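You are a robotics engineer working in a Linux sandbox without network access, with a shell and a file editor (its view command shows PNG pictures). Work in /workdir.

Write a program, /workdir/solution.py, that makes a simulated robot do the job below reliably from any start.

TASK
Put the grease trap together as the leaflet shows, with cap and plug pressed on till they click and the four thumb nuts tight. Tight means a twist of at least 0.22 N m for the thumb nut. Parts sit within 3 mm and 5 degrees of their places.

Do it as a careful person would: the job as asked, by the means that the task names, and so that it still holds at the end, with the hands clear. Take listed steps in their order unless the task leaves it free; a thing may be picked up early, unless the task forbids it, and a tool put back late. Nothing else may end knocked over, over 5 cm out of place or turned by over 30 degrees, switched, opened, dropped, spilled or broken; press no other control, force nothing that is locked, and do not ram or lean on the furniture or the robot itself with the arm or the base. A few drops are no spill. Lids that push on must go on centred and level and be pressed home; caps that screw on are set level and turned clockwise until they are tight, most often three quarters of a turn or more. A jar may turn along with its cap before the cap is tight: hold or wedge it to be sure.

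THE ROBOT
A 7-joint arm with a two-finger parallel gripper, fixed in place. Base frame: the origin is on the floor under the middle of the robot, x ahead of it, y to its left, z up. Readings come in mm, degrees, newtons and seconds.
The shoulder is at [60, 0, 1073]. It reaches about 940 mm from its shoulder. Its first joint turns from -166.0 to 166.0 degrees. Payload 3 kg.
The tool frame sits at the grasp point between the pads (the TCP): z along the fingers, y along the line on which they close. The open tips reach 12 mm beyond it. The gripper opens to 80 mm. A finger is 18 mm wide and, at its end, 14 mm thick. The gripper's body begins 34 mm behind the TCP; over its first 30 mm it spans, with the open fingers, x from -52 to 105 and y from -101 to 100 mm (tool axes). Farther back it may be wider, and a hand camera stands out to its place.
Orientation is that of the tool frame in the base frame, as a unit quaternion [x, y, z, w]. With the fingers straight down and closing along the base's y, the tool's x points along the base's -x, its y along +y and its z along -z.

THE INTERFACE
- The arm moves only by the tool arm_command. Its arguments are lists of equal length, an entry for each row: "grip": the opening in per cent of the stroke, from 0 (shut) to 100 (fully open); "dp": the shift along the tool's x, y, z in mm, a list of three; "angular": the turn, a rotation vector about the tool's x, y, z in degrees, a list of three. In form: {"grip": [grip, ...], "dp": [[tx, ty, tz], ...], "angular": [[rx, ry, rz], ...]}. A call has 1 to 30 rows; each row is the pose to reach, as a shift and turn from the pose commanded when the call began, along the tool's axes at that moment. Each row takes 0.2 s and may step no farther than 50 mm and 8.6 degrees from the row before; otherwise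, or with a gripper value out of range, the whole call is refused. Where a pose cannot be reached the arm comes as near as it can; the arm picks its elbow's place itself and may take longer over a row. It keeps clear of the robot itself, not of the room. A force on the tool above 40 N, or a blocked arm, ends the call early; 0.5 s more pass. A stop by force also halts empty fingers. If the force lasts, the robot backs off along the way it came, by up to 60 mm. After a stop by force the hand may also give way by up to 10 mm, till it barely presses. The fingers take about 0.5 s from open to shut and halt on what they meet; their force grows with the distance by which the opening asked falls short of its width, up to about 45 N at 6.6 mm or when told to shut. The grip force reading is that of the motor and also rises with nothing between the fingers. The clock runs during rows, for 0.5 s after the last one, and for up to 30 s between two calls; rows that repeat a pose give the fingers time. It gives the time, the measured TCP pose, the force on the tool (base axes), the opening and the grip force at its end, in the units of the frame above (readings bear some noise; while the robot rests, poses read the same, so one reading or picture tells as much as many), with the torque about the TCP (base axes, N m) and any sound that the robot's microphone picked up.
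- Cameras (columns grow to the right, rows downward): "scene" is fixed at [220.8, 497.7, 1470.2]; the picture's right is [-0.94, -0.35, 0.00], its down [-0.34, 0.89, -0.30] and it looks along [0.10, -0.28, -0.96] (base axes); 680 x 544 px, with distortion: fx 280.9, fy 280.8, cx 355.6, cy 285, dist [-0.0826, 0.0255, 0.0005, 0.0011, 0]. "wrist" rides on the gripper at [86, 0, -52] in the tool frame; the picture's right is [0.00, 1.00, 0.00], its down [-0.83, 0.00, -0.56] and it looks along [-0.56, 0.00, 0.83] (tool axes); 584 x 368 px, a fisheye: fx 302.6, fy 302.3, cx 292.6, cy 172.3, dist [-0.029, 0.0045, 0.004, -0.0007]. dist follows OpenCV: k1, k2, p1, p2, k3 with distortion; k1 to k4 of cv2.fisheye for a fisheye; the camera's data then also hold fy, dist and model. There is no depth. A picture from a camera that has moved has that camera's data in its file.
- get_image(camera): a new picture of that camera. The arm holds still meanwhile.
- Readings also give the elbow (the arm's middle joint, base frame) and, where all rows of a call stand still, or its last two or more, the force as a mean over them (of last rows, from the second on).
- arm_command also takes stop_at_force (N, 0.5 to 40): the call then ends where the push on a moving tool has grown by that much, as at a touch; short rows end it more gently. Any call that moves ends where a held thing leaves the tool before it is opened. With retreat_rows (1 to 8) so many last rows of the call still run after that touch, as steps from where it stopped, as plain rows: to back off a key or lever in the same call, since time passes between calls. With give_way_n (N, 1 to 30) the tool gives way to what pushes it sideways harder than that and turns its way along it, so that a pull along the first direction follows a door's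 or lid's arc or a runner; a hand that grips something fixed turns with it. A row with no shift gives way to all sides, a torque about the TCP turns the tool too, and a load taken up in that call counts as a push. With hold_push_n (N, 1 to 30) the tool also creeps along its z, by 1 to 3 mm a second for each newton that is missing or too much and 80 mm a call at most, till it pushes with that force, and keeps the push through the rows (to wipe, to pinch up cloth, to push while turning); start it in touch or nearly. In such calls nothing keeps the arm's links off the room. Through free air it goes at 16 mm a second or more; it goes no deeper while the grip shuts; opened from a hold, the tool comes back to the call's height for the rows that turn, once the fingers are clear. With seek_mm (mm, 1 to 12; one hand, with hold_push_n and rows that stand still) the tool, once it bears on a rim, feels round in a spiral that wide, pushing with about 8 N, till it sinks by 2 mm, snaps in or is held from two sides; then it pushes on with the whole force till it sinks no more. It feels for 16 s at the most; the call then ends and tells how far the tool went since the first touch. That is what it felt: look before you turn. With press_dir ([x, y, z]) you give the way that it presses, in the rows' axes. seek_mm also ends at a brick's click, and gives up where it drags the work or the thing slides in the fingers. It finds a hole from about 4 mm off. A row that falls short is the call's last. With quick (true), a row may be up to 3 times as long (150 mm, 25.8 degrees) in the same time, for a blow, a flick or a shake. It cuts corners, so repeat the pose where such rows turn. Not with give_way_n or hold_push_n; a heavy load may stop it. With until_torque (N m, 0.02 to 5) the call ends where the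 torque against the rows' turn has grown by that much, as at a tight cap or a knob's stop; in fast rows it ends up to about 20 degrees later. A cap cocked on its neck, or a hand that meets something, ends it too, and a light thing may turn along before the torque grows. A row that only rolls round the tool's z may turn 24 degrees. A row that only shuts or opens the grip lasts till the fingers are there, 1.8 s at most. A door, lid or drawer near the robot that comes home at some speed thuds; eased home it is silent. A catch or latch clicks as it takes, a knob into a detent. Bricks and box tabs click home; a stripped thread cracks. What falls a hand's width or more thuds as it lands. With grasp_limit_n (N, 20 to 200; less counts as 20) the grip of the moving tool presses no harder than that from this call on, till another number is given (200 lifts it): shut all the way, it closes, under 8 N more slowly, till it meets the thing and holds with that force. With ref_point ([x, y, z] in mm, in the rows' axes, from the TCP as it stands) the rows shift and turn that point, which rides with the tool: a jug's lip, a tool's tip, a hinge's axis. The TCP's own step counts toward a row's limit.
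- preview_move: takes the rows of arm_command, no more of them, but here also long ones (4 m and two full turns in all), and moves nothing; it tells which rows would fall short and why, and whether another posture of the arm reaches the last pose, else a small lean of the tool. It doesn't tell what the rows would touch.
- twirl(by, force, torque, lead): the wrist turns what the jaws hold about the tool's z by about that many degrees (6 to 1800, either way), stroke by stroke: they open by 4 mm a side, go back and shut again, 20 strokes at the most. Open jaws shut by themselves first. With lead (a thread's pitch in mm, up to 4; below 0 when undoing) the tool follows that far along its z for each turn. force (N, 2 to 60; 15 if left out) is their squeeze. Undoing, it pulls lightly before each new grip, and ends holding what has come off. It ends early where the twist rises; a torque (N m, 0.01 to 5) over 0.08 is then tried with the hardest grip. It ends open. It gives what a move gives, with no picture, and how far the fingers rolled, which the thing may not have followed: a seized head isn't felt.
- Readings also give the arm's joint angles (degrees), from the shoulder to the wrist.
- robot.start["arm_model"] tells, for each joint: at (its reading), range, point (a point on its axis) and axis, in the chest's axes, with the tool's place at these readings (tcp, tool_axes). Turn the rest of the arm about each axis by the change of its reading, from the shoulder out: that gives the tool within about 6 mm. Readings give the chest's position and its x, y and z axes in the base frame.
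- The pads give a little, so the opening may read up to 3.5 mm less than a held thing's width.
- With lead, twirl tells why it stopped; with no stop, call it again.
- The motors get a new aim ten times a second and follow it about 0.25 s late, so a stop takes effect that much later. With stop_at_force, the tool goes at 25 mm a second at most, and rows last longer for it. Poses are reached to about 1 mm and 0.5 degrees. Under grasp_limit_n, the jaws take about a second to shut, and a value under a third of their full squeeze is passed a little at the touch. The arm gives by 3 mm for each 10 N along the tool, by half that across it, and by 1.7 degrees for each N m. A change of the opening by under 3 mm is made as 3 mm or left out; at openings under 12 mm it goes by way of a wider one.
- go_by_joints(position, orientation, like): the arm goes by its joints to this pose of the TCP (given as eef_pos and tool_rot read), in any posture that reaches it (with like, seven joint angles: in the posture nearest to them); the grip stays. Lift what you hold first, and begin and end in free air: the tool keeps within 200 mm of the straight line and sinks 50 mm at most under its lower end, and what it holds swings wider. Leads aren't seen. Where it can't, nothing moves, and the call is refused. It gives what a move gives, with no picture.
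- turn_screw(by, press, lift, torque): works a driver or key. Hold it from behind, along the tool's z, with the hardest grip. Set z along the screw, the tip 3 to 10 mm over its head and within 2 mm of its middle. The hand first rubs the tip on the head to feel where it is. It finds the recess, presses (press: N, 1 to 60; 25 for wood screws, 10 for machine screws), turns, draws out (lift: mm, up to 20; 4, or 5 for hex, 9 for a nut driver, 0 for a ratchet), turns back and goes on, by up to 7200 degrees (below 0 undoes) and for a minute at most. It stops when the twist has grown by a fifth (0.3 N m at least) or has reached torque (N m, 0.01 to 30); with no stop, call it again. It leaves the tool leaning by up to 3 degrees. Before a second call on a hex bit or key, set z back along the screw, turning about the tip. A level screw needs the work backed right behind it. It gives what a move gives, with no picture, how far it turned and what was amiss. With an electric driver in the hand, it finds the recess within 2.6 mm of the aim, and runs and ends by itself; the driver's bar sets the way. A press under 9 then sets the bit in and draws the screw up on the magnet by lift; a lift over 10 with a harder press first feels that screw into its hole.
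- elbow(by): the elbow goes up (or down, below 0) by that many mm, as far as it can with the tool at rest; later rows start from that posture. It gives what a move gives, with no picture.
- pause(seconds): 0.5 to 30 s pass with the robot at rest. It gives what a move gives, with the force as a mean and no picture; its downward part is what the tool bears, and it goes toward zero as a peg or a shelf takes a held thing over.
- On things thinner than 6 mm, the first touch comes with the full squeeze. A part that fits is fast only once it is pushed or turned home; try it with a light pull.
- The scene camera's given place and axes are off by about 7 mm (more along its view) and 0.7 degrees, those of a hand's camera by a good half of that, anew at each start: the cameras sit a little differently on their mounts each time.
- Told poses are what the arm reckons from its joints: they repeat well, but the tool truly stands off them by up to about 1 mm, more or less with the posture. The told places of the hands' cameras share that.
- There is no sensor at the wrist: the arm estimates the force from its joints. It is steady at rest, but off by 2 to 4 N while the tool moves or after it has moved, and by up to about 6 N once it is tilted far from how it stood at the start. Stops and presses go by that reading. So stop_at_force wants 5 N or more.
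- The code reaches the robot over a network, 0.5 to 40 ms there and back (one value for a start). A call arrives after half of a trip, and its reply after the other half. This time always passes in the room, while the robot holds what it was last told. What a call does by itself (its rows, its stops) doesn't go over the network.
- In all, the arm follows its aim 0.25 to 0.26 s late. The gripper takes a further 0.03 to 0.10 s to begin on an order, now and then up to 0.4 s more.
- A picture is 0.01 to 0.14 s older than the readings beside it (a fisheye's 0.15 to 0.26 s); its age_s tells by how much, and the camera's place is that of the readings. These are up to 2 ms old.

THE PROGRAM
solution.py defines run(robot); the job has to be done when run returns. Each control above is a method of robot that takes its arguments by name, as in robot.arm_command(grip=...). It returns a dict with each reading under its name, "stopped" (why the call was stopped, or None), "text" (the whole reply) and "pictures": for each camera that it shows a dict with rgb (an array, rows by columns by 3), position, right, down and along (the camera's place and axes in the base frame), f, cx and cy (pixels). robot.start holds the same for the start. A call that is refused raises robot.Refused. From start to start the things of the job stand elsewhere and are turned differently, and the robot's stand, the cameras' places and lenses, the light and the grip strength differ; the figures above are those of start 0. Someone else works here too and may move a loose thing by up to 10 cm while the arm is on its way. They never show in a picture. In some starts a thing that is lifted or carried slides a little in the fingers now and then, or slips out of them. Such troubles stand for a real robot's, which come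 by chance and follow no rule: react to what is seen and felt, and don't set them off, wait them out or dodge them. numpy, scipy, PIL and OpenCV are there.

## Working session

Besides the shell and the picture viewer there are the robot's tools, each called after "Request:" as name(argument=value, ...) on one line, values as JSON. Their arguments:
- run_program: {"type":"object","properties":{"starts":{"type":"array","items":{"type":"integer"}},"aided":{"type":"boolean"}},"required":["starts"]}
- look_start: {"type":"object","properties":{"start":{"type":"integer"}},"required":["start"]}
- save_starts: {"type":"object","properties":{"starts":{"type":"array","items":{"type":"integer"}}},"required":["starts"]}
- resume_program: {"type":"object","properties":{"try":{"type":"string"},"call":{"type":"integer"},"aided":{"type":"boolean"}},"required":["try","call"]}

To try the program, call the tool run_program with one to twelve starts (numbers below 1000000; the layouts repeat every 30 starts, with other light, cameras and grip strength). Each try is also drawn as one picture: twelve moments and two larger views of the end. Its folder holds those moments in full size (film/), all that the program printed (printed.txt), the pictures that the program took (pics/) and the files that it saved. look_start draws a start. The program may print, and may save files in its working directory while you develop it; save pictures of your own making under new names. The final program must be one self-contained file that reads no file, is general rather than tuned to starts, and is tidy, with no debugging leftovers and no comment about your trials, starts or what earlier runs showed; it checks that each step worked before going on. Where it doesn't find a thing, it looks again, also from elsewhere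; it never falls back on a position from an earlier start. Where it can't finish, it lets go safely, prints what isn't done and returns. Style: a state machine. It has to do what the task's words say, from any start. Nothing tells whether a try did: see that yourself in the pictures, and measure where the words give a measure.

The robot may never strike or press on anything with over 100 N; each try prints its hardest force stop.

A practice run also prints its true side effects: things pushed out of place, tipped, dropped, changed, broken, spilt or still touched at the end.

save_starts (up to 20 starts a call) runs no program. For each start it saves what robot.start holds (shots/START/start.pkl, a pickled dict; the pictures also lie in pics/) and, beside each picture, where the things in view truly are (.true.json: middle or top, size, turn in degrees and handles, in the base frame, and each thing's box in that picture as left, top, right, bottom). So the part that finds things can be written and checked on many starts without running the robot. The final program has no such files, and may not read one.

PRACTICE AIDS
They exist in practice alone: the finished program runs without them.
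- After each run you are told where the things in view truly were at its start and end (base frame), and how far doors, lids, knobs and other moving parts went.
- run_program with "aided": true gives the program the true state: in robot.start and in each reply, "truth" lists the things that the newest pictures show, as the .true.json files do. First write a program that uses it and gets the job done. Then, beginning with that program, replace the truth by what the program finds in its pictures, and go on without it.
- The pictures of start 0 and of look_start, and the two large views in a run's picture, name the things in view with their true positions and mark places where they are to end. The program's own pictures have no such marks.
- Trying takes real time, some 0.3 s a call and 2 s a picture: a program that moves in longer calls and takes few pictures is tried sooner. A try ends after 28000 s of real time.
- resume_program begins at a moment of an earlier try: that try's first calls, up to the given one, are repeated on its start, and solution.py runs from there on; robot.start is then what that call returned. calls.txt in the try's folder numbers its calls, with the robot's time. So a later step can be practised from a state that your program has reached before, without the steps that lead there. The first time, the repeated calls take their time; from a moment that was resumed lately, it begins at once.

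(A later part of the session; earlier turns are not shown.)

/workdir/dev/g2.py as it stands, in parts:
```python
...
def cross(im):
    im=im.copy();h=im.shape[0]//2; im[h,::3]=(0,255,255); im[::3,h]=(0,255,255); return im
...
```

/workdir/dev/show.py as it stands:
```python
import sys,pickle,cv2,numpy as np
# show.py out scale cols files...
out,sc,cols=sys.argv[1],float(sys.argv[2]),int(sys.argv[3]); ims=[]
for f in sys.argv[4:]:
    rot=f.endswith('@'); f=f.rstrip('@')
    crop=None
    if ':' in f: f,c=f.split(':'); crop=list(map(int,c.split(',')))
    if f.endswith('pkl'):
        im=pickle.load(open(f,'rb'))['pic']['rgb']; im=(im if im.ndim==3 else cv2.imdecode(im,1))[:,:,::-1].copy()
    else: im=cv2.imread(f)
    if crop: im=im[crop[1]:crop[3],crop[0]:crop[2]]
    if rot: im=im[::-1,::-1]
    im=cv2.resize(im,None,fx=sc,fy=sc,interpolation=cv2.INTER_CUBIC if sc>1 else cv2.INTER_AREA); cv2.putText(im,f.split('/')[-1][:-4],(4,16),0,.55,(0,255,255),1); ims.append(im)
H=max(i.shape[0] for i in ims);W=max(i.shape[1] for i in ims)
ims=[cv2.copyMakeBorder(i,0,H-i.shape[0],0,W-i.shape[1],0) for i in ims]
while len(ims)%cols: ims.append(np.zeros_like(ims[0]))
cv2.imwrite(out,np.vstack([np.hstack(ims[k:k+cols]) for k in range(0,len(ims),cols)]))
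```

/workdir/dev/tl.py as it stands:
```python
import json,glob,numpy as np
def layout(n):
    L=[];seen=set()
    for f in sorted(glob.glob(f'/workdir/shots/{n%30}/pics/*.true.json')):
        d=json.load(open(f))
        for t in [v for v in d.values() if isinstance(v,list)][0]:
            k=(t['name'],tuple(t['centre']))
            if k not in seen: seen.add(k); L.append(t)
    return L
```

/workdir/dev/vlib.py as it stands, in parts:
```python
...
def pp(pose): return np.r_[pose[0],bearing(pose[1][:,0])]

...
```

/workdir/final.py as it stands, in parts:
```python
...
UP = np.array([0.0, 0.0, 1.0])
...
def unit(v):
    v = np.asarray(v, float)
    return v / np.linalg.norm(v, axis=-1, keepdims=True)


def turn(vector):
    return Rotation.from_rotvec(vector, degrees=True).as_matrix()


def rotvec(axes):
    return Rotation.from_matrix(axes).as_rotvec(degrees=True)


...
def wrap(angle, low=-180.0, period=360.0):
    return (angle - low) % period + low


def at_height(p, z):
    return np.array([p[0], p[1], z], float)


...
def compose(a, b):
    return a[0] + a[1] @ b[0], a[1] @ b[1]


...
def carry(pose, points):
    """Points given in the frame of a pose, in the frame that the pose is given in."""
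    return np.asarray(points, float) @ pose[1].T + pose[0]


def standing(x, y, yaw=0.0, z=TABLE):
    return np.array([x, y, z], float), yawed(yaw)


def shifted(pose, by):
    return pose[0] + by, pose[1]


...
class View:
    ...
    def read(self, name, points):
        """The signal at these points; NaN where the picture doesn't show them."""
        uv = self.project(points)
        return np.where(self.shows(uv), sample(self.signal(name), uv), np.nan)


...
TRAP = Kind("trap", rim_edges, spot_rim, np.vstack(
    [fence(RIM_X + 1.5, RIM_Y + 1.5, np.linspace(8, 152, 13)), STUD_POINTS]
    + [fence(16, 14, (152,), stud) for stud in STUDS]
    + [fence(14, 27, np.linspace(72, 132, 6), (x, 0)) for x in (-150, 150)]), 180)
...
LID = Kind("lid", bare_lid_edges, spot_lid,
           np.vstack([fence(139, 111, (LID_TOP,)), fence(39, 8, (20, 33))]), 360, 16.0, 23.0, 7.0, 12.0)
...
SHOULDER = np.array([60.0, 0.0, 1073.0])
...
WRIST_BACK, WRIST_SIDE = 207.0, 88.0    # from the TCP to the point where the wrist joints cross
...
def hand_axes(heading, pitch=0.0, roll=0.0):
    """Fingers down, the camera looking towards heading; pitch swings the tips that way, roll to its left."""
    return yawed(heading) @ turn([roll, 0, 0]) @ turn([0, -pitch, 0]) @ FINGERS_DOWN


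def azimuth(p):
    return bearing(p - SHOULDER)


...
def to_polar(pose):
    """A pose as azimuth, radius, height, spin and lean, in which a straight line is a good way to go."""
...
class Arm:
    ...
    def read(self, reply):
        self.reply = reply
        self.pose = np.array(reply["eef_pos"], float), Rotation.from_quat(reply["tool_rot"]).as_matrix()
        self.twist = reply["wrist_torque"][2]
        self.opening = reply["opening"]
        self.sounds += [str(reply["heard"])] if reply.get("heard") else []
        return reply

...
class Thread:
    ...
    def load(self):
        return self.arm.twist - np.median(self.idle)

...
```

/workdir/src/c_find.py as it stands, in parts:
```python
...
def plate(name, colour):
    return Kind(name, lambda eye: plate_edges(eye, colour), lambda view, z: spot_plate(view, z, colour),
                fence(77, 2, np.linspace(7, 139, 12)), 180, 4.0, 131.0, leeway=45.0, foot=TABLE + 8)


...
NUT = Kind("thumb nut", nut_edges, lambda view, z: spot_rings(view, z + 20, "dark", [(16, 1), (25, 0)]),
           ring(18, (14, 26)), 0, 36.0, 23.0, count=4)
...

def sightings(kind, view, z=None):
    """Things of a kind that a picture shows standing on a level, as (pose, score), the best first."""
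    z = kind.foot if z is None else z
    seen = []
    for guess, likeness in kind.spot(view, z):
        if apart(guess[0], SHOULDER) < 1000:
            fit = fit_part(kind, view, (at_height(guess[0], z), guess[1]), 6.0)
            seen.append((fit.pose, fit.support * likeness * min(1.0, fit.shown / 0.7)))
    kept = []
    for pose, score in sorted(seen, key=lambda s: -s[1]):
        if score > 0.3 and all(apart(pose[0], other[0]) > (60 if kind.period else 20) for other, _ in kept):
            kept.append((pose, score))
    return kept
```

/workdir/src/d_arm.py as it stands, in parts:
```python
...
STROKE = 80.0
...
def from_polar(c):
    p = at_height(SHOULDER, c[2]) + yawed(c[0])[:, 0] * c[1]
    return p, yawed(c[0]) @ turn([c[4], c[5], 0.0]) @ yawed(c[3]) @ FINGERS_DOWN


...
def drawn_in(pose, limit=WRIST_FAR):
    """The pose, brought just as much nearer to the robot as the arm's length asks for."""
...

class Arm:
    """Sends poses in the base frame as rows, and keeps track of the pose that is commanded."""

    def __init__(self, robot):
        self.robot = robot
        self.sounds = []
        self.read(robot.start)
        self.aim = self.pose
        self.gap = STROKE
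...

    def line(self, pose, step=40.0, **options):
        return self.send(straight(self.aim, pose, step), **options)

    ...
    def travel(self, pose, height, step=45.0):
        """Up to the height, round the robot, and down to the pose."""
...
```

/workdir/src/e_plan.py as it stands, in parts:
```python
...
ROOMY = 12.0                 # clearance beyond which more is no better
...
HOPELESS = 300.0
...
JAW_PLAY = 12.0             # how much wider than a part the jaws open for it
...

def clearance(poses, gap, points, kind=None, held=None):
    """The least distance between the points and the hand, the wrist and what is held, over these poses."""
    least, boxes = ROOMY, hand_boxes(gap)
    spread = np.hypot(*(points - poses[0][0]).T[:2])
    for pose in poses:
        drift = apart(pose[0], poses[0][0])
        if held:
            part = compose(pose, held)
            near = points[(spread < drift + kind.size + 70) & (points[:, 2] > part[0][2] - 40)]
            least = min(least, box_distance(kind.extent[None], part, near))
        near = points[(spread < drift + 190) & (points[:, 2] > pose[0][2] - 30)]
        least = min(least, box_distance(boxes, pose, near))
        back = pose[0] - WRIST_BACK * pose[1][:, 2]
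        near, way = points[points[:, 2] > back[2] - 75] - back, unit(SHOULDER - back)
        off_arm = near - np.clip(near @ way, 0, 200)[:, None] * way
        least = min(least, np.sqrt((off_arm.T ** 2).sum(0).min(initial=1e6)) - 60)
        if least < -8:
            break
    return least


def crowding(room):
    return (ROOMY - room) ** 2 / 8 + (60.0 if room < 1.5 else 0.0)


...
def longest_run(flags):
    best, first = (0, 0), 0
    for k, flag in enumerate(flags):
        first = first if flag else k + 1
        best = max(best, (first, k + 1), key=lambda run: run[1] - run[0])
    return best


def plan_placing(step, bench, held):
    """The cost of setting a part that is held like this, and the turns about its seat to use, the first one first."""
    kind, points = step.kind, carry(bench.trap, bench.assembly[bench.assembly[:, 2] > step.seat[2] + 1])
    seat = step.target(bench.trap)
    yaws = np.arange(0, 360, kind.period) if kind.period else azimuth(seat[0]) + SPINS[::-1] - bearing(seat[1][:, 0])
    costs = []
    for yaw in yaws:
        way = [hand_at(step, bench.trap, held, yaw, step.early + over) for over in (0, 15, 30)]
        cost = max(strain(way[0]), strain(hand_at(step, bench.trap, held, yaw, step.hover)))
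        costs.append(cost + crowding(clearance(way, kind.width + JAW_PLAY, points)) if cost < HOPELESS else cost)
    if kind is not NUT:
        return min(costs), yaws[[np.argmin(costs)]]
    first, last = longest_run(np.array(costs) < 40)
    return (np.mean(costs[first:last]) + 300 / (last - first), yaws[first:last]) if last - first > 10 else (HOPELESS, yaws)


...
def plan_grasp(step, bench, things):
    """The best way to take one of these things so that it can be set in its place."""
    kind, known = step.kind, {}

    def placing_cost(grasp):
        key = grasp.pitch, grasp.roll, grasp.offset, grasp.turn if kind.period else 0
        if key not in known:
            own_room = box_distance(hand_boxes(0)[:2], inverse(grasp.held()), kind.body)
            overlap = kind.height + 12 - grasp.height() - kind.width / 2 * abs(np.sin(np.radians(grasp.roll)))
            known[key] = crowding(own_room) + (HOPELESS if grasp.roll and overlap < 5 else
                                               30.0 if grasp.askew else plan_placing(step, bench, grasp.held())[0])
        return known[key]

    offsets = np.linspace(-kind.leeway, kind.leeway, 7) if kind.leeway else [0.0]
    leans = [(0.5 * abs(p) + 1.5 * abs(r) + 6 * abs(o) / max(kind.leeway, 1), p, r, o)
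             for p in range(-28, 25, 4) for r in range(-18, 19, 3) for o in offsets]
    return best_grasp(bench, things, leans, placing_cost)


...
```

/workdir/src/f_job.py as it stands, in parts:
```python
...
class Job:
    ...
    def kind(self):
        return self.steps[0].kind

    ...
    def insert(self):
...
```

View /workdir/runs/018_start49/film/09_426s.png

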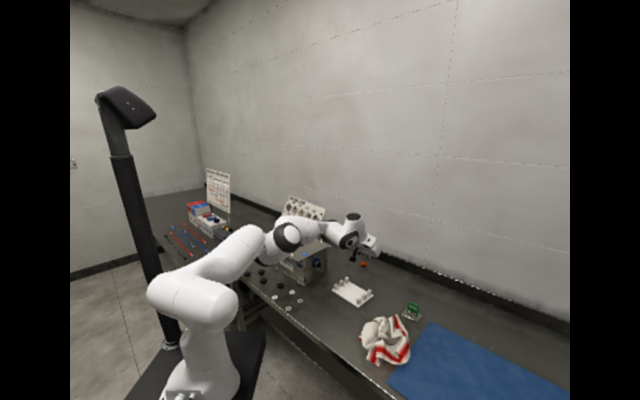

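```bash
cd /workdir && grep -v "load \|seen" runs/018_start49/printed.txt | cut -c1-420 | sed -n '/v054_search/,$p' | grep -v "45 N'\]$" | head -30;  python dev/show.py tmp/b.png 1.3 2 runs/018_start49/v041_find.pkl runs/018_start49/v043_find.pkl runs/018_start49/v045_find.pkl runs/018_start49/v040_check.pkl; cat dev/k.py | head -40
```

```text
    look v054_search [ -90.9  293.4 1041. ] spin -0 err [-0.2 -0.2  1. ] q3 -31.3
    look v055_search [-191.3  489.8 1041.1] spin 0 err [-0.2  0.5  1.1] q3 -20.5
    look v056_search [  10.8  548.3 1041.2] spin -0 err [0.3 0.5 1.2] q3 -26.8
    look v057_search [ 219.2  527.  1040.4] spin 0 err [-0.1  0.6  0.4] q3 -33.3
    look v058_search [ 271.6  699.2 1039.9] spin 0 err [ 0.2  0.5 -0.1] q3 -30.3
    look v059_search [  -6.3  727.4 1040.1] spin 0 err [-0.6  0.4  0.1] q3 -23.5
    look v060_search [-274.   649.6 1041.2] spin 0 err [-0.7  0.1  1.2] q3 10.8
    look v061_search [ 363.1  130.9 1040.6] spin -0 err [-0.3  1.1  0.6] q3 -23.8
    look v062_search [ 565.9  217.4 1040.5] spin 0 err [0.2 1.  0.5] q3 -31.1
    look v063_search [ 731.   288.3 1039.7] spin 0 err [-0.1  1.1 -0.3] q3 -28.4
[551s c225 587r] find plug 
[551s c225 587r] search plug 
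    look v064_search [ 794.1  241.7 1040. ] spin 95 err [-0.1  0.8  0. ] q3 -11.7
    look v065_search [ 656.8  180.5 1040.3] spin 96 err [-0.7  0.9  0.3] q3 -16.8
    look v066_search [ 455.2   93.5 1040.3] spin 100 err [-0.1  0.5  0.3] q3 -17.8
    look v067_search [ 378.6  252.4 1040.5] spin 100 err [-0.3  1.1  0.5] q3 -6.9
    look v068_search [ 525.3  415.8 1040.3] spin 96 err [-0.4  0.5  0.3] q3 -5.0
    look v069_search [ 623.4  529.  1039.9] spin 95 err [-0.2  0.4 -0.1] q3 -5.3
    look v070_search [ 306.5  573.5 1040.2] spin 96 err [-0.   0.3  0.2] q3 4.4
    look v071_search [ 347.5  717.7 1039.8] spin 95 err [ 0.1  0.4 -0.2] q3 5.5
    look v072_search [  74.2  624.7 1040.6] spin 96 err [0.3 0.9 0.6] q3 14.8
    look v073_search [  57.8  772.9 1040.2] spin 95 err [0.  0.2 0.2] q3 11.8
    look v074_search [-161.4  583.5 1041. ] spin 96 err [-0.6 -0.1  1. ] q3 22.7
    look v075_search [-231.7  716.  1040.9] spin 95 err [-0.2  0.4  0.9] q3 20.4
    look v076_search [ -60.3  388.2 1041.1] spin 100 err [0.1 0.4 1.1] q3 18.2
    look v077_search [  93.6  405.5 1041.3] spin 100 err [-0.1  0.8  1.3] q3 9.2
    look v078_search [ 243.   362.8 1040.9] spin 100 err [0.2 0.2 0.9] q3 0.4
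[597s c255 638r] find plug 
[597s c255 638r] search plug 
    look v079_search [ 108.8  403.5 1040.8] spin -100 err [-0.   0.4  0.8] q3 40.0
import sys; sys.path.insert(0,'dev')
from xlib import *
import glob
s=pickle.load(open('shots/0/start.pkl','rb')); m=s['arm_model']; ch=np.array(s['chest position'])
def fk(q):
    R=np.eye(3);t=np.zeros(3)
    for qi,a,p,ax in zip(q,m['at'],m['point'],m['axis']):
        Q=Rot.from_rotvec(unit(ax)*np.radians(qi-a)).as_matrix(); p=np.array(p)
        t=t+R@(p-Q@p); R=R@Q
    return R@m['tcp']+t+ch, R@np.array(m['tool_axes']).T
for f in sorted(glob.glob('runs/005_start0/*.pkl')):
    d=pickle.load(open(f,'rb')); p,R=fk(d['q']); Rm=Rot.from_quat(d['quat']).as_matrix()
    print(f,p-d['p'],Rot.from_matrix(R.T@Rm).as_rotvec(degrees=True))
    if 's0' not in f:
        pic=d['pic'];C=np.column_stack([pic['right'],pic['down'],pic['along']])
        print('    cam in tool',Rm.T@(pic['position']-d['p']),Rot.from_matrix((Rm@CAMR).T@C).as_rotvec(degrees=True))
print(fk([0,0,0,0,0,0,0])); print(fk([0,0,0,90,0,90,0]))
P=np.array(m['point']);print(np.linalg.norm(np.diff(P,axis=0),axis=1))
for i in range(1,4): 
    mm=pickle.load(open(f'shots/{i}/start.pkl','rb'))['arm_model'];print(mm['range'],np.linalg.norm(np.diff(np.array(mm['point']+[mm['tcp']]),axis=0),axis=1))
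```

View /workdir/tmp/b.png

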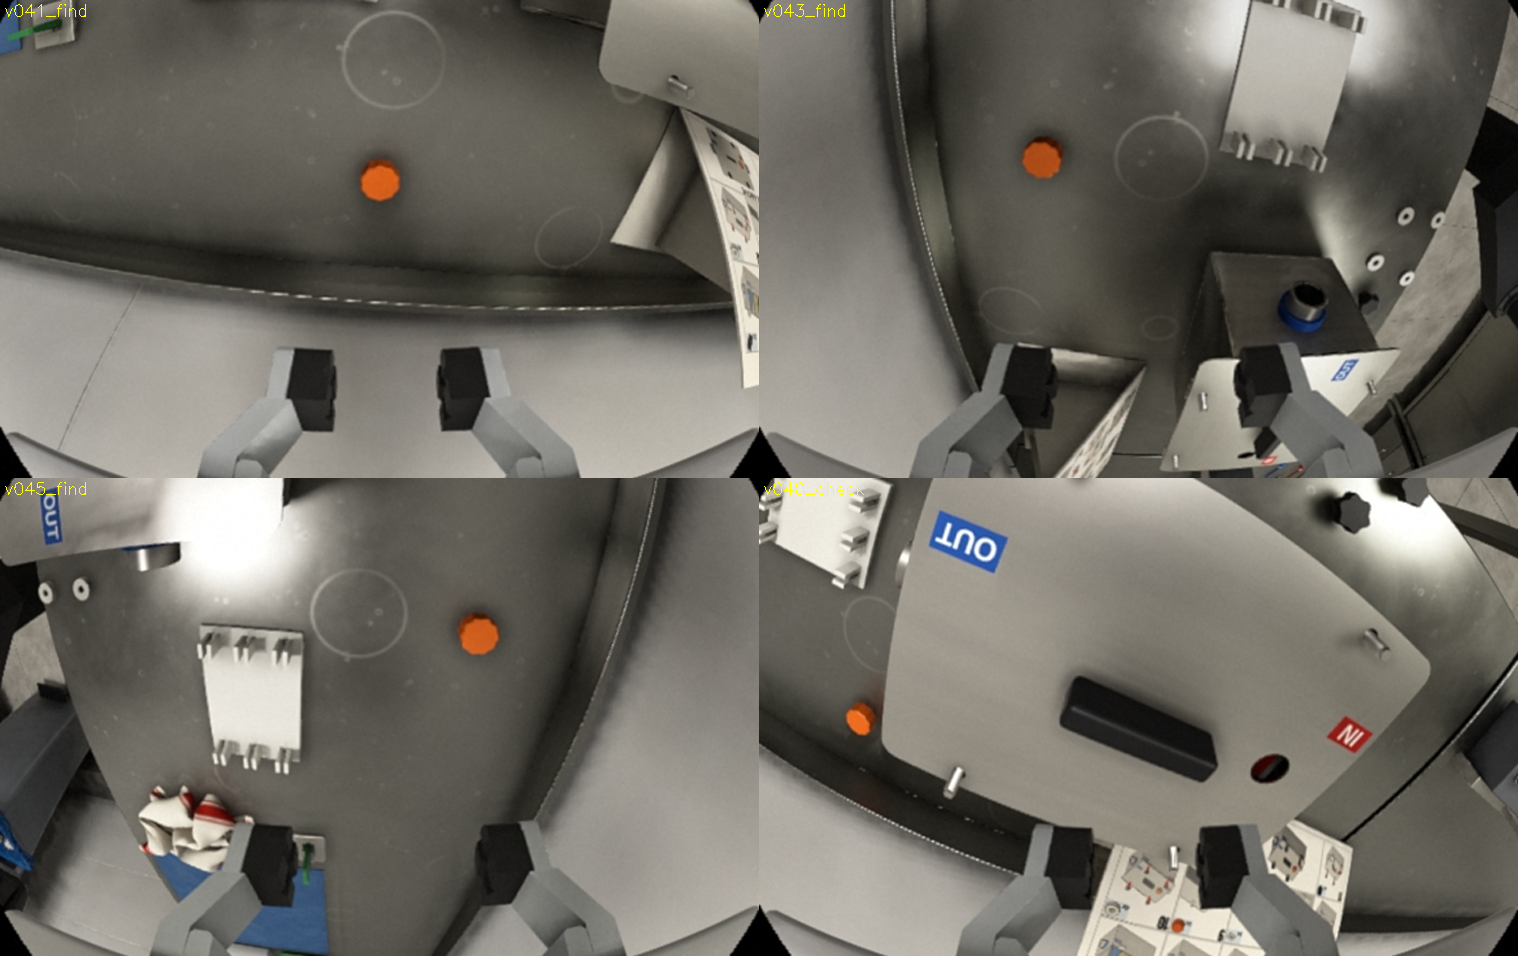

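```bash
cd /workdir && R=runs/018_start58; python dev/show.py tmp/a.png 1.5 3 $(for n in 033_lost 034_lost 035_lost 036_check 037_check 038_check; do echo $R/v$n.pkl:120,0,470,280; done); python - <<'E'
import pickle,glob
for f in sorted(glob.glob('/workdir/runs/018_start58/v03[2-8]*.pkl')):
    d=pickle.load(open(f,'rb')); print(f[-14:],[(t['centre'],t['tilt']) for t in d['truth'] if 'pipe' in t['name'] and 'cap' not in t['name']])
E
grep -v "load \|seen" runs/018_start49/printed.txt | cut -c1-420 | sed -n '/v079_search/,/v086/p'
```

```text
v032_bring.pkl [([431.0, 556.0, 994.0], 0)]
/v033_lost.pkl [([432.0, 552.0, 813.0], 4)]
/v034_lost.pkl [([432.0, 552.0, 813.0], 4)]
/v035_lost.pkl [([432.0, 552.0, 813.0], 4)]
v036_check.pkl [([432.0, 552.0, 808.0], 3)]
v037_check.pkl [([432.0, 552.0, 808.0], 3)]
v038_check.pkl [([432.0, 552.0, 808.0], 3)]
    look v079_search [ 108.8  403.5 1040.8] spin -100 err [-0.   0.4  0.8] q3 40.0
      >> 608.5 [ -45.9  392.5 1041.1] [-0.8 -0.4  0.9] open 50.2 ['hardest press of base, trunk or arm so far: 45 N']
    look v080_search [ -45.9  392.5 1041.1] spin -100 err [-0.2  0.4  1.1] q3 30.9
      >> 611.7 [-118.2  364.4 1041.3] [-2.5 -0.5  0.9] open 50.2 ["out of reach, approached as far as the arm can: row 3 (row 3: the arm would meet the robot's body; short by 21.0 mm and 3.0 degrees)", 'hardest press of base, trunk or arm so far: 45 N']
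    look v081_search [-118.2  364.4 1041.3] spin -100 err [66.7 40.5  1.3] q3 -24.4
      >> 614.8 [-179.5  575.3 1040.6] [-2.2 -1.4  1. ] open 50.2 ['hardest press of base, trunk or arm so far: 45 N']
    look v082_search [-179.5  575.3 1040.6] spin -97 err [105.9  55.7   0.6] q3 -18.8
      >> 617.9 [-218.8  720.  1041.2] [-1.8  0.2  0.5] open 50.2 ['hardest press of base, trunk or arm so far: 45 N']
    look v083_search [-218.8  720.  1041.2] spin -95 err [132.6  65.9   1.2] q3 -2.8
      >> 621.2 [  71.6  772.9 1040.3] [-2.8  1.  -0.3] open 50.2 ['hardest press of base, trunk or arm so far: 45 N']
    look v084_search [  71.6  772.9 1040.3] spin -95 err [148.   12.3   0.3] q3 -6.9
      >> 623.8 [  53.   623.7 1040.8] [-1.9  1.5 -0.3] open 50.2 ['hardest press of base, trunk or arm so far: 45 N']
    look v085_search [  53.   623.7 1040.8] spin -96 err [118.5  12.5   0.8] q3 -6.6
      >> 626.9 [ 287.8  580.7 1040.8] [-4.1  1.1  0.8] open 50.2 ['hardest press of base, trunk or arm so far: 45 N']
    look v086_search [ 287.8  580.7 1040.8] spin -96 err [115.3 -33.    0.8] q3 -17.8
```

View /workdir/tmp/a.png

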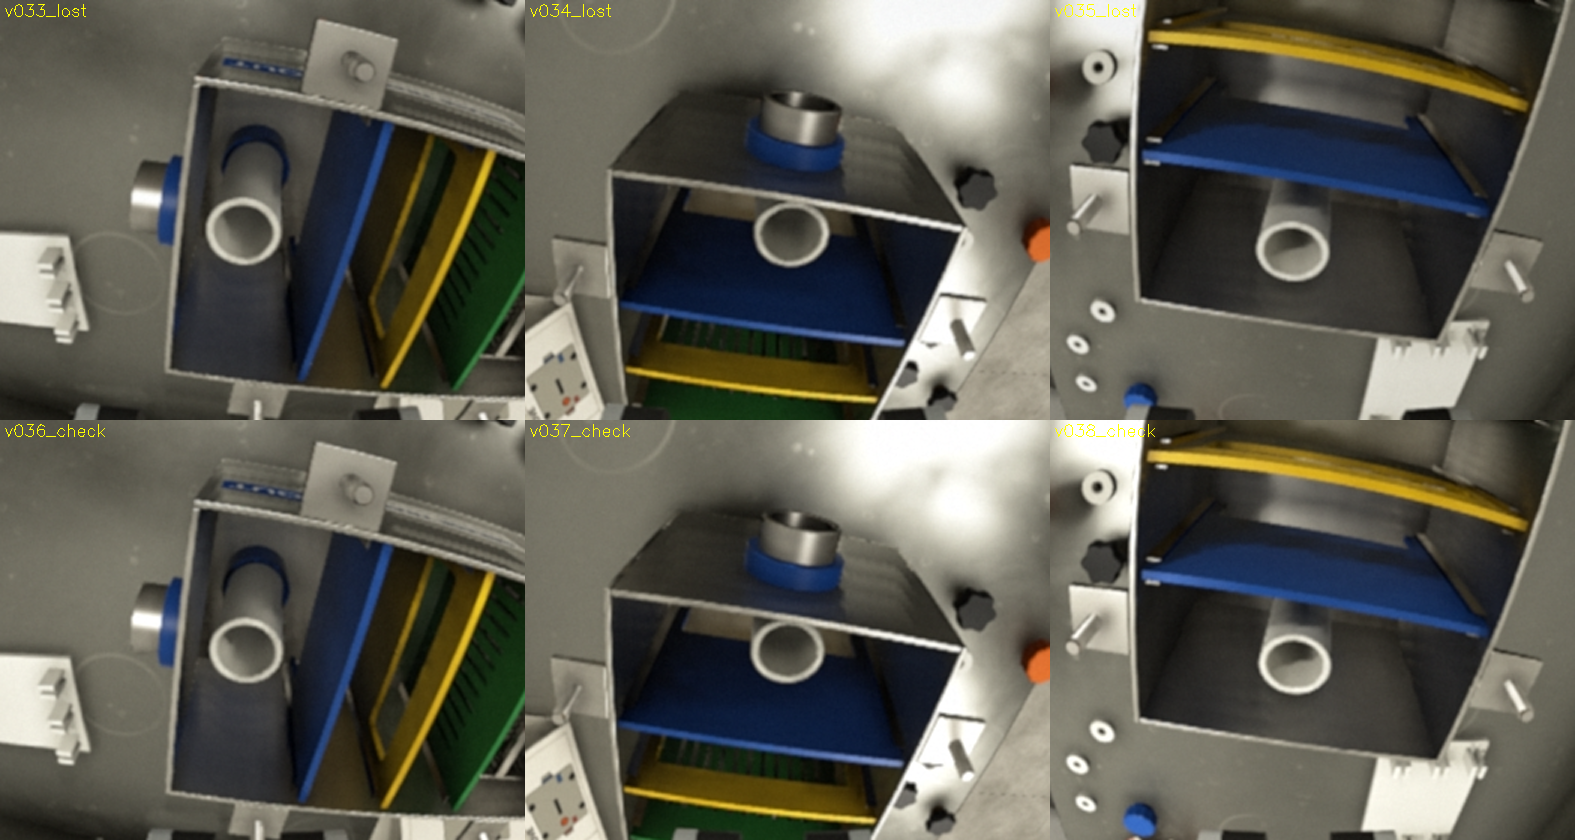

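```bash
cd /workdir && cat > dev/k2.py <<'E'
exec(open('/workdir/dev/vlib.py').read())
from scipy.optimize import least_squares
s=pickle.load(open('shots/0/start.pkl','rb')); m=s['arm_model']; ch=np.array(s['chest position'])
def fk(q):
    R=np.eye(3);t=np.zeros(3); J=[]
    for qi,a,p,ax in zip(q,m['at'],m['point'],m['axis']):
        p=np.array(p); J.append((R@p+t+ch,R@unit(ax)))
        Q=turn(unit(ax)*(qi-a)); t=t+R@(p-Q@p); R=R@Q
    return (R@m['tcp']+t+ch, R@np.array(m['tool_axes']).T),J
def ik(pose,q3):
    c=to_polar(pose)
    def res(x):
        q=np.insert(x,2,q3); (p,R),J=fk(q); return np.r_[p-pose[0],rotvec(R.T@pose[1])*5]
    r=least_squares(res,[c[0],50,60,0,100,-c[3]]); return np.insert(r.x,2,q3),r.cost
if __name__=='__main__':
    trap=standing(256,646,-45); pts=np.vstack([carry(trap,TRAP.body),carry(compose(trap,(UP*152,np.eye(3))),LID.body)])
    for z,q3 in ((786,-30),(786,-37),(786,0),(786,30),(767,0),(767,30),(767,60)):
        pose=np.array([613.,661,z]),hand_axes(azimuth(np.array([613.,661,z])),24)
        q,c=ik(pose,q3); _,J=fk(q); W=J[5][0]; y=J[5][1]; f=J[4][1]; F=np.column_stack([np.cross(y,f),y,f])
        loc=(pts-W)@F; k=np.argsort(np.linalg.norm(loc-[0,80*np.sign(np.median(loc[:,1])),0],axis=1))[:1]
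        back=pose[0]-207*pose[1][:,2]; u=SHOULDER-back; u=unit(u-(u@pose[1][:,2])*pose[1][:,2])
        side=np.sign(np.median(loc[:,1])); near=loc[(np.abs(loc[:,1])<135)&(loc[:,2]<55)]; rad=np.hypot(near[:,0],np.maximum(near[:,2],0)); o=np.argsort(rad)[:4]
        print(z,q.round(0),round(c,2),'W',W.round(0),'nominal',(back+88*u).round(0),'y',y,'elbow',J[3][0].round(0)); print('    ',near[o].round(0).tolist())
E
python dev/k2.py
```

```text
786 [ 63.  80. -30.  43.  40.  39. -13.] 0.0 W [493. 549. 940.] nominal [507. 535. 939.] y [-0.61  0.78  0.09] elbow [ 241.  271. 1056.]
     [[47.0, 93.0, 22.0], [47.0, 95.0, 24.0], [50.0, 93.0, 16.0], [47.0, 102.0, 23.0]]
786 [ 66.  82. -37.  42.  48.  41. -15.] 0.0 W [492. 552. 941.] nominal [507. 535. 939.] y [-0.59  0.8   0.11] elbow [ 237.  274. 1051.]
     [[50.0, 90.0, 19.0], [50.0, 91.0, 20.0], [51.0, 98.0, 19.0], [53.0, 89.0, 12.0]]
786 [50. 76.  0. 45.  0. 35. -0.] 0.0 W [507. 535. 939.] nominal [507. 535. 939.] y [-0.77  0.64  0.  ] elbow [ 269.  251. 1069.]
     [[36.0, 118.0, 22.0], [33.0, 117.0, 28.0], [40.0, 119.0, 16.0], [29.0, 117.0, 34.0]]
786 [ 37.  80.  30.  43. -40.  39.  13.] 0.0 W [524. 524. 940.] nominal [507. 535. 939.] y [-0.88  0.47 -0.09] elbow [ 295.  226. 1056.]
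     [[9.0, 135.0, 50.0]]
767 [50. 80.  0. 41.  0. 35. -0.] 0.0 W [507. 535. 920.] nominal [507. 535. 920.] y [-0.77  0.64  0.  ] elbow [ 269.  250. 1047.]
     [[20.0, 118.0, 12.0], [17.0, 117.0, 18.0], [24.0, 119.0, 6.0], [13.0, 117.0, 24.0]]
767 [ 38.  84.  30.  39. -39.  39.  12.] 0.0 W [522. 524. 921.] nominal [507. 535. 920.] y [-0.87  0.48 -0.08] elbow [ 288.  231. 1035.]
     [[-2.0, 134.0, 33.0], [-5.0, 132.0, 39.0], [-8.0, 130.0, 45.0], [-9.0, 131.0, 47.0]]
767 [ 31.  93.  60.  36. -73.  48.  17.] 0.0 W [529. 521. 922.] nominal [507. 535. 920.] y [-0.9   0.41 -0.12] elbow [ 293.  222. 1017.]
     [[-9.0, 134.0, 54.0]]
```

```bash
cd /workdir && python - <<'E'
s=open('src/d_arm.py').read()
a=s.index('class Arm:'); b=s.index('    def line(')
s=s[:a]+'''class Slipped(Exception):
    """What the jaws held has left them."""


class Arm:
    """Sends poses in the base frame as rows, and keeps track of the pose that is commanded."""

    def __init__(self, robot):
        self.robot = robot
        self.sounds = []
        self.gap = STROKE
        self.least_opening = 0.0     # shut jaws that read less have lost what they held
        self.read(robot.start)
        self.aim = self.pose

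    def read(self, reply):
        self.reply = reply
        self.pose = np.array(reply["eef_pos"], float), Rotation.from_quat(reply["tool_rot"]).as_matrix()
        self.twist = reply["wrist_torque"][2]
        self.opening = reply["opening"]
        self.sounds += [str(reply["heard"])] if reply.get("heard") else []
        return reply

    def send(self, poses, **options):
        """Goes through the poses; tells why it didn't get to the last one, or None."""
        for first in range(0, len(poses), 30):
            rows = poses[first:first + 30]
            origin, axes = self.aim
            reply = self.read(self.robot.arm_command(
                grip=[100.0 * self.gap / STROKE] * len(rows),
                dp=[(axes.T @ (p - origin)).tolist() for p, _ in rows],
                angular=[rotvec(axes.T @ r).tolist() for _, r in rows], **options))
            stopped = reply["stopped"] or ("out of reach" if "out of reach" in reply["text"] else None)
            self.aim = self.pose if stopped or "hold_push_n" in options else rows[-1]
            if self.least_opening and not self.gap and (self.opening < self.least_opening or "left the tool" in str(stopped)):
                raise Slipped
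            if stopped:
                return stopped
        return None

    def straighten(self):
        """Brings the elbow back over the line from the shoulder to the hand, if it has wandered off to a side."""
        joints = self.reply["joint angles"]
        if abs(joints[2]) > 20:
            angle, _, _, spin, _, _ = to_polar(self.aim)
            like = [angle, joints[1] * np.cos(np.radians(joints[2])), 0.0, joints[3], 0.0, joints[5], -spin]
            try:
                self.read(self.robot.go_by_joints(position=self.aim[0].tolist(), like=like,
                                                  orientation=Rotation.from_matrix(self.aim[1]).as_quat().tolist()))
            except self.robot.Refused:
                pass

'''+s[b:]
open('src/d_arm.py','w').write(s)
E
cat > dev/x10.py <<'E'
np.set_printoptions(precision=1,suppress=True,linewidth=200)
def run(robot):
    arm=Arm(robot)
    def st(tag): print(tag,arm.reply['time_s'],np.array(arm.reply['joint angles']),'elbow',arm.reply['elbow'],'err',arm.pose[0]-arm.aim[0],rotvec(arm.aim[1].T@arm.pose[1]),[l for l in arm.reply['text'].split('\n') if 'reach' in l or 'stop' in l or 'posture' in l])
    for c in ([90,370,1080,0,0,0],[10,400,1040,0,0,0],[20,700,1040,0,0,0],[50,760,1040,-90,0,0],[50,780,1040,0,0,0],[50,780,1000,180,0,0],[80,450,1000,-95,0,0],[20,450,1000,-95,0,0],[20,700,1000,-95,0,0],[50,862,1000,0,0,-24],[50,862,1000,30,12,-24],[100,330,1040,100,0,0]):
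        print(arm.travel(drawn_in(from_polar(np.array(c,float))),1000)); st(str(c))
        arm.straighten(); st('    ->')
        arm.send([arm.aim]*2); st('    ->')
E
cat src/[a-e]*.py dev/x10.py > solution.py
```

```text
(no output)
```

Request:
run_program(starts=[49], aided=true)

```text
start 49: the program ran to its end; ended at 74 s after 31 calls; force stops 0; side effects: none; picture: runs/019_start49/film.png
truly, at the start (base frame, mm): grease trap middle [256.0, 646.0, 828.0], turned -45.0 degrees; screen plate middle [553.0, 457.0, 817.0], turned -48.0 degrees; weir plate middle [497.0, 406.0, 817.0], turned -48.0 degrees; scum plate middle [525.0, 431.0, 817.0], turned -48.0 degrees; strainer basket middle [415.0, 339.0, 779.0], turned 50.0 degrees; dip pipe middle [383.0, 246.0, 799.0], turned -168.0 degrees; trap lid middle [10.0, 836.0, 756.0], turned 50.0 degrees; nylon washer middle [286.0, 380.0, 744.0], turned 109.0 degrees; nylon washer middle [243.0, 443.0, 744.0], turned 91.0 degrees; nylon washer middle [168.0, 406.0, 744.0], turned 53.0 degrees; nylon washer middle [240.0, 333.0, 744.0], turned -34.0 degrees; pipe cap middle [617.0, 319.0, 753.0], turned -140.0 degrees; sampling plug middle [613.0, 661.0, 752.0], turned -58.0 degrees; thumb nut middle [62.0, 598.0, 753.0], turned -161.0 degrees; thumb nut middle [-6.0, 581.0, 753.0], turned 41.0 degrees; thumb nut middle [91.0, 520.0, 753.0], turned 13.0 degrees
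truly, at the end (base frame, mm): grease trap middle [256.0, 646.0, 828.0], turned -45.0 degrees; screen plate middle [553.0, 457.0, 817.0], turned -48.0 degrees; weir plate middle [497.0, 406.0, 817.0], turned -48.0 degrees; scum plate middle [525.0, 431.0, 817.0], turned -48.0 degrees; strainer basket middle [415.0, 339.0, 779.0], turned 50.0 degrees; dip pipe middle [383.0, 246.0, 799.0], turned -168.0 degrees; trap lid middle [10.0, 836.0, 756.0], turned 50.0 degrees; nylon washer middle [286.0, 380.0, 744.0], turned 109.0 degrees; nylon washer middle [243.0, 443.0, 744.0], turned 91.0 degrees; nylon washer middle [168.0, 406.0, 744.0], turned 53.0 degrees; nylon washer middle [240.0, 333.0, 744.0], turned -34.0 degrees; pipe cap middle [617.0, 319.0, 753.0], turned -140.0 degrees; sampling plug middle [613.0, 661.0, 752.0], turned -58.0 degrees; thumb nut middle [62.0, 598.0, 753.0], turned -161.0 degrees; thumb nut middle [-6.0, 581.0, 753.0], turned 41.0 degrees; thumb nut middle [91.0, 520.0, 753.0], turned 13.0 degrees
51.9    4.1   49.8   -3.4   78.6 -178.6] elbow [256.1, 226.2, 1202.8] err [-0.5 -0.5 -0.2] [-0.1 -0.2  0.2] []
None
[80, 450, 1000, -95, 0, 0] 45.0 [ 85.3 -11.2  -5.2 142.5  -1.4  48.7  96. ] elbow [69.0, 18.1, 1399.0] err [-0.   0.2  0.1] [ 0.   0.  -0.1] []
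    -> 45.0 [ 85.3 -11.2  -5.2 142.5  -1.4  48.7  96. ] elbow [69.0, 18.1, 1399.0] err [-0.   0.2  0.1] [ 0.   0.  -0.1] []
    -> 46.0 [ 85.3 -11.2  -5.2 142.5  -1.4  48.7  96. ] elbow [69.0, 18.9, 1399.0] err [-0.   0.2  0. ] [-0.  -0.1 -0.1] []
None
[20, 450, 1000, -95, 0, 0] 49.8 [ 54.2 -13.4 -34.  142.3  -9.9  49.5 102.5] elbow [93.2, -32.0, 1396.1] err [-0.1 -0.   0.3] [ 0.2 -0.1  0. ] []
    -> 51.5 [ 19.2 -11.1   0.8 142.4   0.1  48.9  94.9] elbow [79.0, 7.9, 1398.9] err [ 0.1 -0.1 -0.2] [ 0.2 -0.1  0. ] []
    -> 52.4 [ 19.3 -11.1   0.7 142.5   0.1  48.8  94.9] elbow [79.0, 7.9, 1398.9] err [ 0.1 -0.   0.1] [ 0.2 -0.1  0. ] []
None
[20, 700, 1000, -95, 0, 0] 55.0 [19.2 30.5  0.9 85.8 -0.6 63.9 95.3] elbow [278.0, 78.1, 1303.1] err [-0.3 -0.4 -0.3] [ 0.2 -0.1  0. ] []
    -> 55.0 [19.2 30.5  0.9 85.8 -0.6 63.9 95.3] elbow [278.0, 78.1, 1303.1] err [-0.3 -0.4 -0.3] [ 0.2 -0.1  0. ] []
    -> 55.9 [19.2 30.5  0.9 85.8 -0.6 63.9 95.3] elbow [278.0, 78.1, 1303.1] err [-0.3 -0.4 -0.1] [ 0.2 -0.1  0. ] []
None
[50, 862, 1000, 0, 0, -24] 61.1 [ 38.9  57.   21.6  51.2 -22.   50.8   7.7] elbow [279.0, 216.0, 1180.9] err [ 0.3 -0.1  0. ] [ 0.1 -0.  -0.2] []
    -> 62.5 [50.1 55.  -0.3 52.   0.6 49.1 -0.5] elbow [257.1, 235.0, 1187.0] err [-0.2 -0.1 -0.1] [-0.2  0.1 -0.1] []
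    -> 63.4 [50.1 55.  -0.3 52.   0.5 49.1 -0.4] elbow [257.1, 235.0, 1187.0] err [ 0.1 -0.3 -0.1] [-0.1  0.1 -0.1] []
None
[50, 862, 1000, 30, 12, -24] 65.4 [ 41.7  55.9  12.3  51.9   3.8  49.3 -35.4] elbow [277.0, 217.1, 1184.0] err [ 0.  -0.3 -0.4] [ 0.1 -0.1 -0. ] []
    -> 65.4 [ 41.7  55.9  12.3  51.9   3.8  49.3 -35.4] elbow [277.0, 217.1, 1184.0] err [ 0.  -0.3 -0.4] [ 0.1 -0.1 -0. ] []
    -> 66.3 [ 41.7  55.9  12.3  51.9   3.8  49.3 -35.3] elbow [277.0, 217.1, 1184.0] err [ 0.  -0.3 -0.4] [ 0.1 -0.1 -0. ] []
None
[100, 330, 1040, 100, 0, 0] 71.9 [  71.4  -42.5   27.7  158.1   20.8   62.6 -117.6] elbow [-27.0, -138.9, 1355.1] err [ 0.3  0.1 -0.2] [ 0.  -0.1 -0.1] []
    -> 73.5 [  99.2  -38.     0.8  158.9    0.7   59.2 -100.7] elbow [80.0, -128.1, 1373.0] err [-0.1  0.3 -0.2] [ 0.  -0.2 -0.1] []
    -> 74.4 [  99.1  -38.1    0.8  158.9    0.8   59.2 -100.8] elbow [79.0, -129.0, 1373.0] err [0.  0.2 0. ] [ 0.  -0.2 -0.1] []
```

```bash
cd /workdir && python - <<'E'
s=open('src/e_plan.py').read()
old=s[s.index("        back = pose[0] - WRIST_BACK * pose[1][:, 2]\n        near, way"):s.index("        if least < -8:")]
s=s.replace(old,"        least = min(least, forearm_distance(pose, points))\n")
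s=s.replace('''def clearance(poses''','''def forearm_distance(pose, points):
    """How far the nearest point is from the wrist and the forearm, which stands out to its left."""
    down = pose[1][:, 2]
    back = pose[0] - WRIST_BACK * down
    left = unit(np.cross(down, SHOULDER - back))
    inward = np.cross(left, down)
    wrist = back + WRIST_SIDE * inward
    offset = points[points[:, 2] > min(back[2], wrist[2]) - 110] - wrist
    beside, least = offset @ left, ROOMY
    flat = offset - beside[:, None] * left
    for way, length, middle, half in ((unit(SHOULDER - wrist), 250, 38, 102), (-inward, WRIST_SIDE, 0, 55)):
        radial = np.linalg.norm(flat - np.clip(flat @ way, 0, length)[:, None] * way, axis=1) - 55
        beyond = np.array([radial, np.abs(beside - middle) - half])
        least = np.where(beyond.max(0) < 0, beyond.max(0), np.hypot(*np.maximum(beyond, 0))).min(initial=least)
    return least


def clearance(poses''')
s=s.replace("range(-28, 25, 4)","range(-28, 33, 4)")
s=s.replace('''def plan_placing(step, bench, held):
    """The cost of setting a part that is held like this, and the turns about its seat to use, the first one first."""''','''def plan_placing(step, bench, held, earlier=None):
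    """The cost of setting a part that is held like this, and the turns about its seat to use, the first one first."""''')
s=s.replace('''    if kind is not NUT:
        return min(costs), yaws[[np.argmin(costs)]]''','''    if kind is not NUT:
        best = np.argmin(costs + (0.0 if earlier is None else 0.1 * np.abs(wrap(yaws - earlier))))
        return costs[best], yaws[[best]]''')
s=s.replace("    costs = []\n    for yaw in yaws:\n        way = [hand_at","    costs = np.zeros(len(yaws))\n    for k, yaw in enumerate(yaws):\n        way = [hand_at")
s=s.replace("        costs.append(cost + crowding(clearance(way, kind.width + JAW_PLAY, points)) if cost < HOPELESS else cost)","        costs[k] = cost + crowding(clearance(way, kind.width + JAW_PLAY, points)) if cost < HOPELESS else cost")
s=s.replace("longest_run(np.array(costs) < 40)","longest_run(costs < 40)")
open('src/e_plan.py','w').write(s)
s=open('src/c_find.py').read()
s=s.replace("180, 4.0, 131.0, leeway","180, 4.0, 123.0, leeway")
s=s.replace('''def sightings(kind, view, z=None):
    """Things of a kind that a picture shows standing on a level, as (pose, score), the best first."""''','''def sightings(kind, view, z=None, slack=0.0):
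    """Things of a kind that a picture shows standing on a level, give or take the slack: (pose, score), the best first."""''')
s=s.replace("(at_height(guess[0], z), guess[1]), 6.0)","(at_height(guess[0], z), guess[1]), 6.0, slack, slack / 8)")
open('src/c_find.py','w').write(s)
E
python - <<'E'
import os; os.chdir('/workdir')
exec(open('/workdir/dev/vlib.py').read())
for f in sorted(glob.glob('runs/018_start60/v00*_survey.pkl')):
    print([(pp(p).round(0),round(s,2)) for p,s in sightings(TRAP,load(f),slack=6.0)])
pose=np.array([613.,661,786]),hand_axes(azimuth(np.array([613.,661,0])),24)
trap=standing(256,646,-45); pts=np.vstack([carry(trap,TRAP.body),carry(compose(trap,(UP*152,np.eye(3))),LID.body)])
print(forearm_distance(pose,pts),forearm_distance(shifted(pose,UP*20),pts))
E
cat dev/p1.py; (python dev/p1.py $(seq 0 14) > tmp/p1a.txt &  python dev/p1.py $(seq 15 29) > tmp/p1c.txt; wait); cat tmp/p1a.txt tmp/p1c.txt | cut -c1-260
```

```text
[(array([-129.,  391.,  739.,   44.]), 0.36)]
[(array([138., 555., 737.,  44.]), 0.38)]
[]
[(array([485., 117., 741., 135.]), 0.35)]
[]
[]
[(array([640., 218., 740.,  68.]), 0.43)]
[(array([511., 556., 744.,  46.]), 0.95)]
[(array([311., 773., 743., 128.]), 0.32)]
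-12.687240001361197 7.312222431528866
exec(open('dev/vlib.py').read()); exec(open('dev/tl.py').read())
NAME={TRAP:'grease trap',SCREEN:'screen plate',WEIR:'weir plate',SCUM:'scum plate',BASKET:'strainer basket',PIPE:'dip pipe',CAP:'pipe cap',PLUG:'sampling plug',LID:'trap lid',WASHER:'nylon washer',NUT:'thumb nut'}
KIND={v:k for k,v in NAME.items()}
for n in (map(int,sys.argv[1:]) if sys.argv[1:] else range(30)):
    b=Bench(); out=[]; tt=0
    for t in layout(n):
        k=KIND[t['name']]; p=standing(*t['centre'][:2],t['yaw']+(90 if k is BASKET else 0),k.foot)
        if k is TRAP: b.trap=p
        else: b.things.append(Thing(k,p,1.5))
    for st in leaflet(b.trap):
        L=b.likely(st.kind)
        if not L: continue
        t0=time.time(); g=plan_grasp(st,b,L); c=0; dt=time.time()-t0; tt=max(tt,dt)
        if g is None: out.append(f'{st.kind.name[:5]} NONE'); b.fitted(st); b.taken(L[0]); continue
        pc,yaws=plan_placing(st,b,g.held())
        room=clearance(g.way_out(),st.kind.width+12,b.obstacles(g.thing),st.kind,g.held())
        room2=clearance([hand_at(st,b.trap,g.held(),yaws[0],st.early+o) for o in (0,15,30)],st.kind.width+12,carry(b.trap,b.assembly[b.assembly[:,2]>st.seat[2]+1]))
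        if g.pitch or g.roll or g.offset or min(room,room2)<4:
            out.append(f'{st.kind.name[:5]}['+(f' p{g.pitch}' if g.pitch else '')+(f' r{g.roll}' if g.roll else '')+(f' o{g.offset:.0f}' if g.offset else '')+(' s' if g.slant else '')+(' w' if g.swerve else '')+(f' c{room:.0f}' if room<8 else '')+(f' C{room2:.0f}' if room2<8 else '')+(f' run{yaws[0]-yaws[-1]:.0f}' if st.kind is NUT else '')+']')
        b.taken(g.thing)
        if g.askew: d=plan_set_down(b,g); out.append(f'aside{d.thing.pose[0]}')
        b.fitted(st)
    print(n,f'{tt:.0f}s',*out,flush=True)
0 10s scum [ o30] baske[ p-4] plug[ p4] washe[ p8] washe[ p4] thumb[ p8 run140] thumb[ p16 run280]
1 23s scree[ p8 o-45 c3] scum [ o30] baske[ p-4] lid[ p12] washe[ p12] washe[ p4 s] thumb[ p12 run110] thumb[ p8 s run280] thumb[ p12 s run280]
2 25s scree[ r-3 o-15 c2] scum [ o30] baske[ p-4] lid[ p28 o-4] washe[ p-20 s] washe[ p8] washe[ p12 s] washe[ p12 s] thumb[ p20 s run80] thumb[ p12 run140]
3 4s scum [ o30] baske[ p-4] plug[ p4] washe[ p4] washe[ p20 c8]
4 13s scree[ o-15 c4] scum [ o30] baske[ p-4] lid[ p4] washe[ p12 s] washe[ p4 s] washe[ p16 s c6] thumb[ p16 run110] thumb[ p8 s run225] thumb[ p32 r-15 c-15 C3 run195] aside[495. 370. 740.]
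5 3s scree[ p-12 r-3 o45 c1 C6] weir [ r3 c6] scum [ p-8 o15] baske[ p-4] thumb[ p4 s run280] thumb[ p4 s run280]
6 5s scum [ o30] baske[ p-4] washe[ p8] washe[ p12 s c7] thumb[ p8 s run280] thumb[ p8 s run280]
7 2s scree[ r-3 c2] scum [ o30] baske[ p-4] plug[ p12 s] washe[ p12 s] thumb[ p4 s run280]
8 2s scum [ o30] baske[ p-4] washe[ p12 s]
9 5s scum [ o30] baske[ p-4] washe[ p-4] washe[ p8] thumb[ p4 s run280] thumb[ p8 run280]
10 15s scree[ p-16 r-6 o45 c-1 C2] weir [ r3 o-45 c6] scum [ p-12 r-9 o15 C8] baske[ p-4] washe[ p8 s] washe[ p8] washe[ p12 s c4] thumb[ p12 run130] thumb[ p8 run130] thumb[ p8 s run280]
11 2s scree[ r-3 c2] scum [ o30] baske[ p-4] washe[ p8 s] thumb[ p4 s run280]
12 2s scree[ p-8 r-15 o45 c-5] weir [ r3 o-15 c6] scum [ r-9 o30] baske[ p-4]
13 4s scum [ o30] baske[ p-4] cap[ p-4] lid[ p-4 r-6] washe[ p4 s] thumb[ p12 s run280]
14 3s scum [ o30] baske[ p-4] washe[ p4 s] thumb[ p4 s run280]
15 19s scree[ o-45 c4] scum [ o30] baske[ p-4] washe[ p12] washe[ p8] washe[ p16 s] thumb[ p16 run110] thumb[ p8 run130]
16 6s scree[ r-6 o30 c0] scum [ o30] baske[ p-4] cap[ p4] washe[ p12 s] washe[ p16 s] thumb[ p12 s run280]
17 3s scum [ o30] baske[ p-4] washe[ p8] washe[ p12 s] thumb[ p8 s run280]
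18 6s scree[ p-4 r-12 o45 c-3] scum [ r-3 o30] baske[ p-4] lid[ p4] washe[ p4] washe[ p8 s] washe[ p12 s] thumb[ p8 s run280] thumb[ p8 s c8 run280]
19 9s scum [ o30] baske[ p-8 o10 c7] lid[ p-20] plug[ p28] washe[ p4] washe[ p12 s] thumb[ p4 s run170]
20 14s scree[ p4 r-6 o-45 c-0] scum [ o30] baske[ p-4] lid[ p16] washe[ p12] washe[ p8] washe[ p8 s c7] thumb[ p16 run120] thumb[ p8 s run140]
21 2s scum [ o30] baske[ p-4] washe[ p8 s]
22 4s scum [ o30] baske[ p-4] washe[ p4] washe[ p8 s] washe[ p32 s c1] thumb[ p8 s run280]
23 8s scum [ o30] baske[ p-4] plug[ p8 s c3] washe[ p-8 s] washe[ p28 s c6] thumb[ p-4 s run280] thumb[ p4 s run280] thumb[ p8 s c8 run280]
24 2s scum [ o30] baske[ p-4] cap[ p4] plug[ p4 s] thumb[ p4 s run280]
25 15s scree[ p4 o-45 c4] scum [ o30] plug[ p8] washe[ p12] washe[ p4] thumb[ p16 s run110]
26 4s scum [ o30] baske[ p-4] washe[ p12 s] washe[ p32 w c6] thumb[ p12 s run280]
27 9s scree[ o-30 c4] scum [ o30] baske[ p-4] lid[ p20] washe[ p4] washe[ p4 s] washe[ p16 s] thumb[ p8 s run160]
28 14s scree[ p-4 r-9 o15 c-2] scum [ o30] baske[ p-4] lid[ r-15] washe[ p8] washe[ p8 s] thumb[ p8 run120] thumb[ p8 s run280]
29 5s scum [ o30] baske[ p-4] thumb[ p8 s c8 run280]
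```

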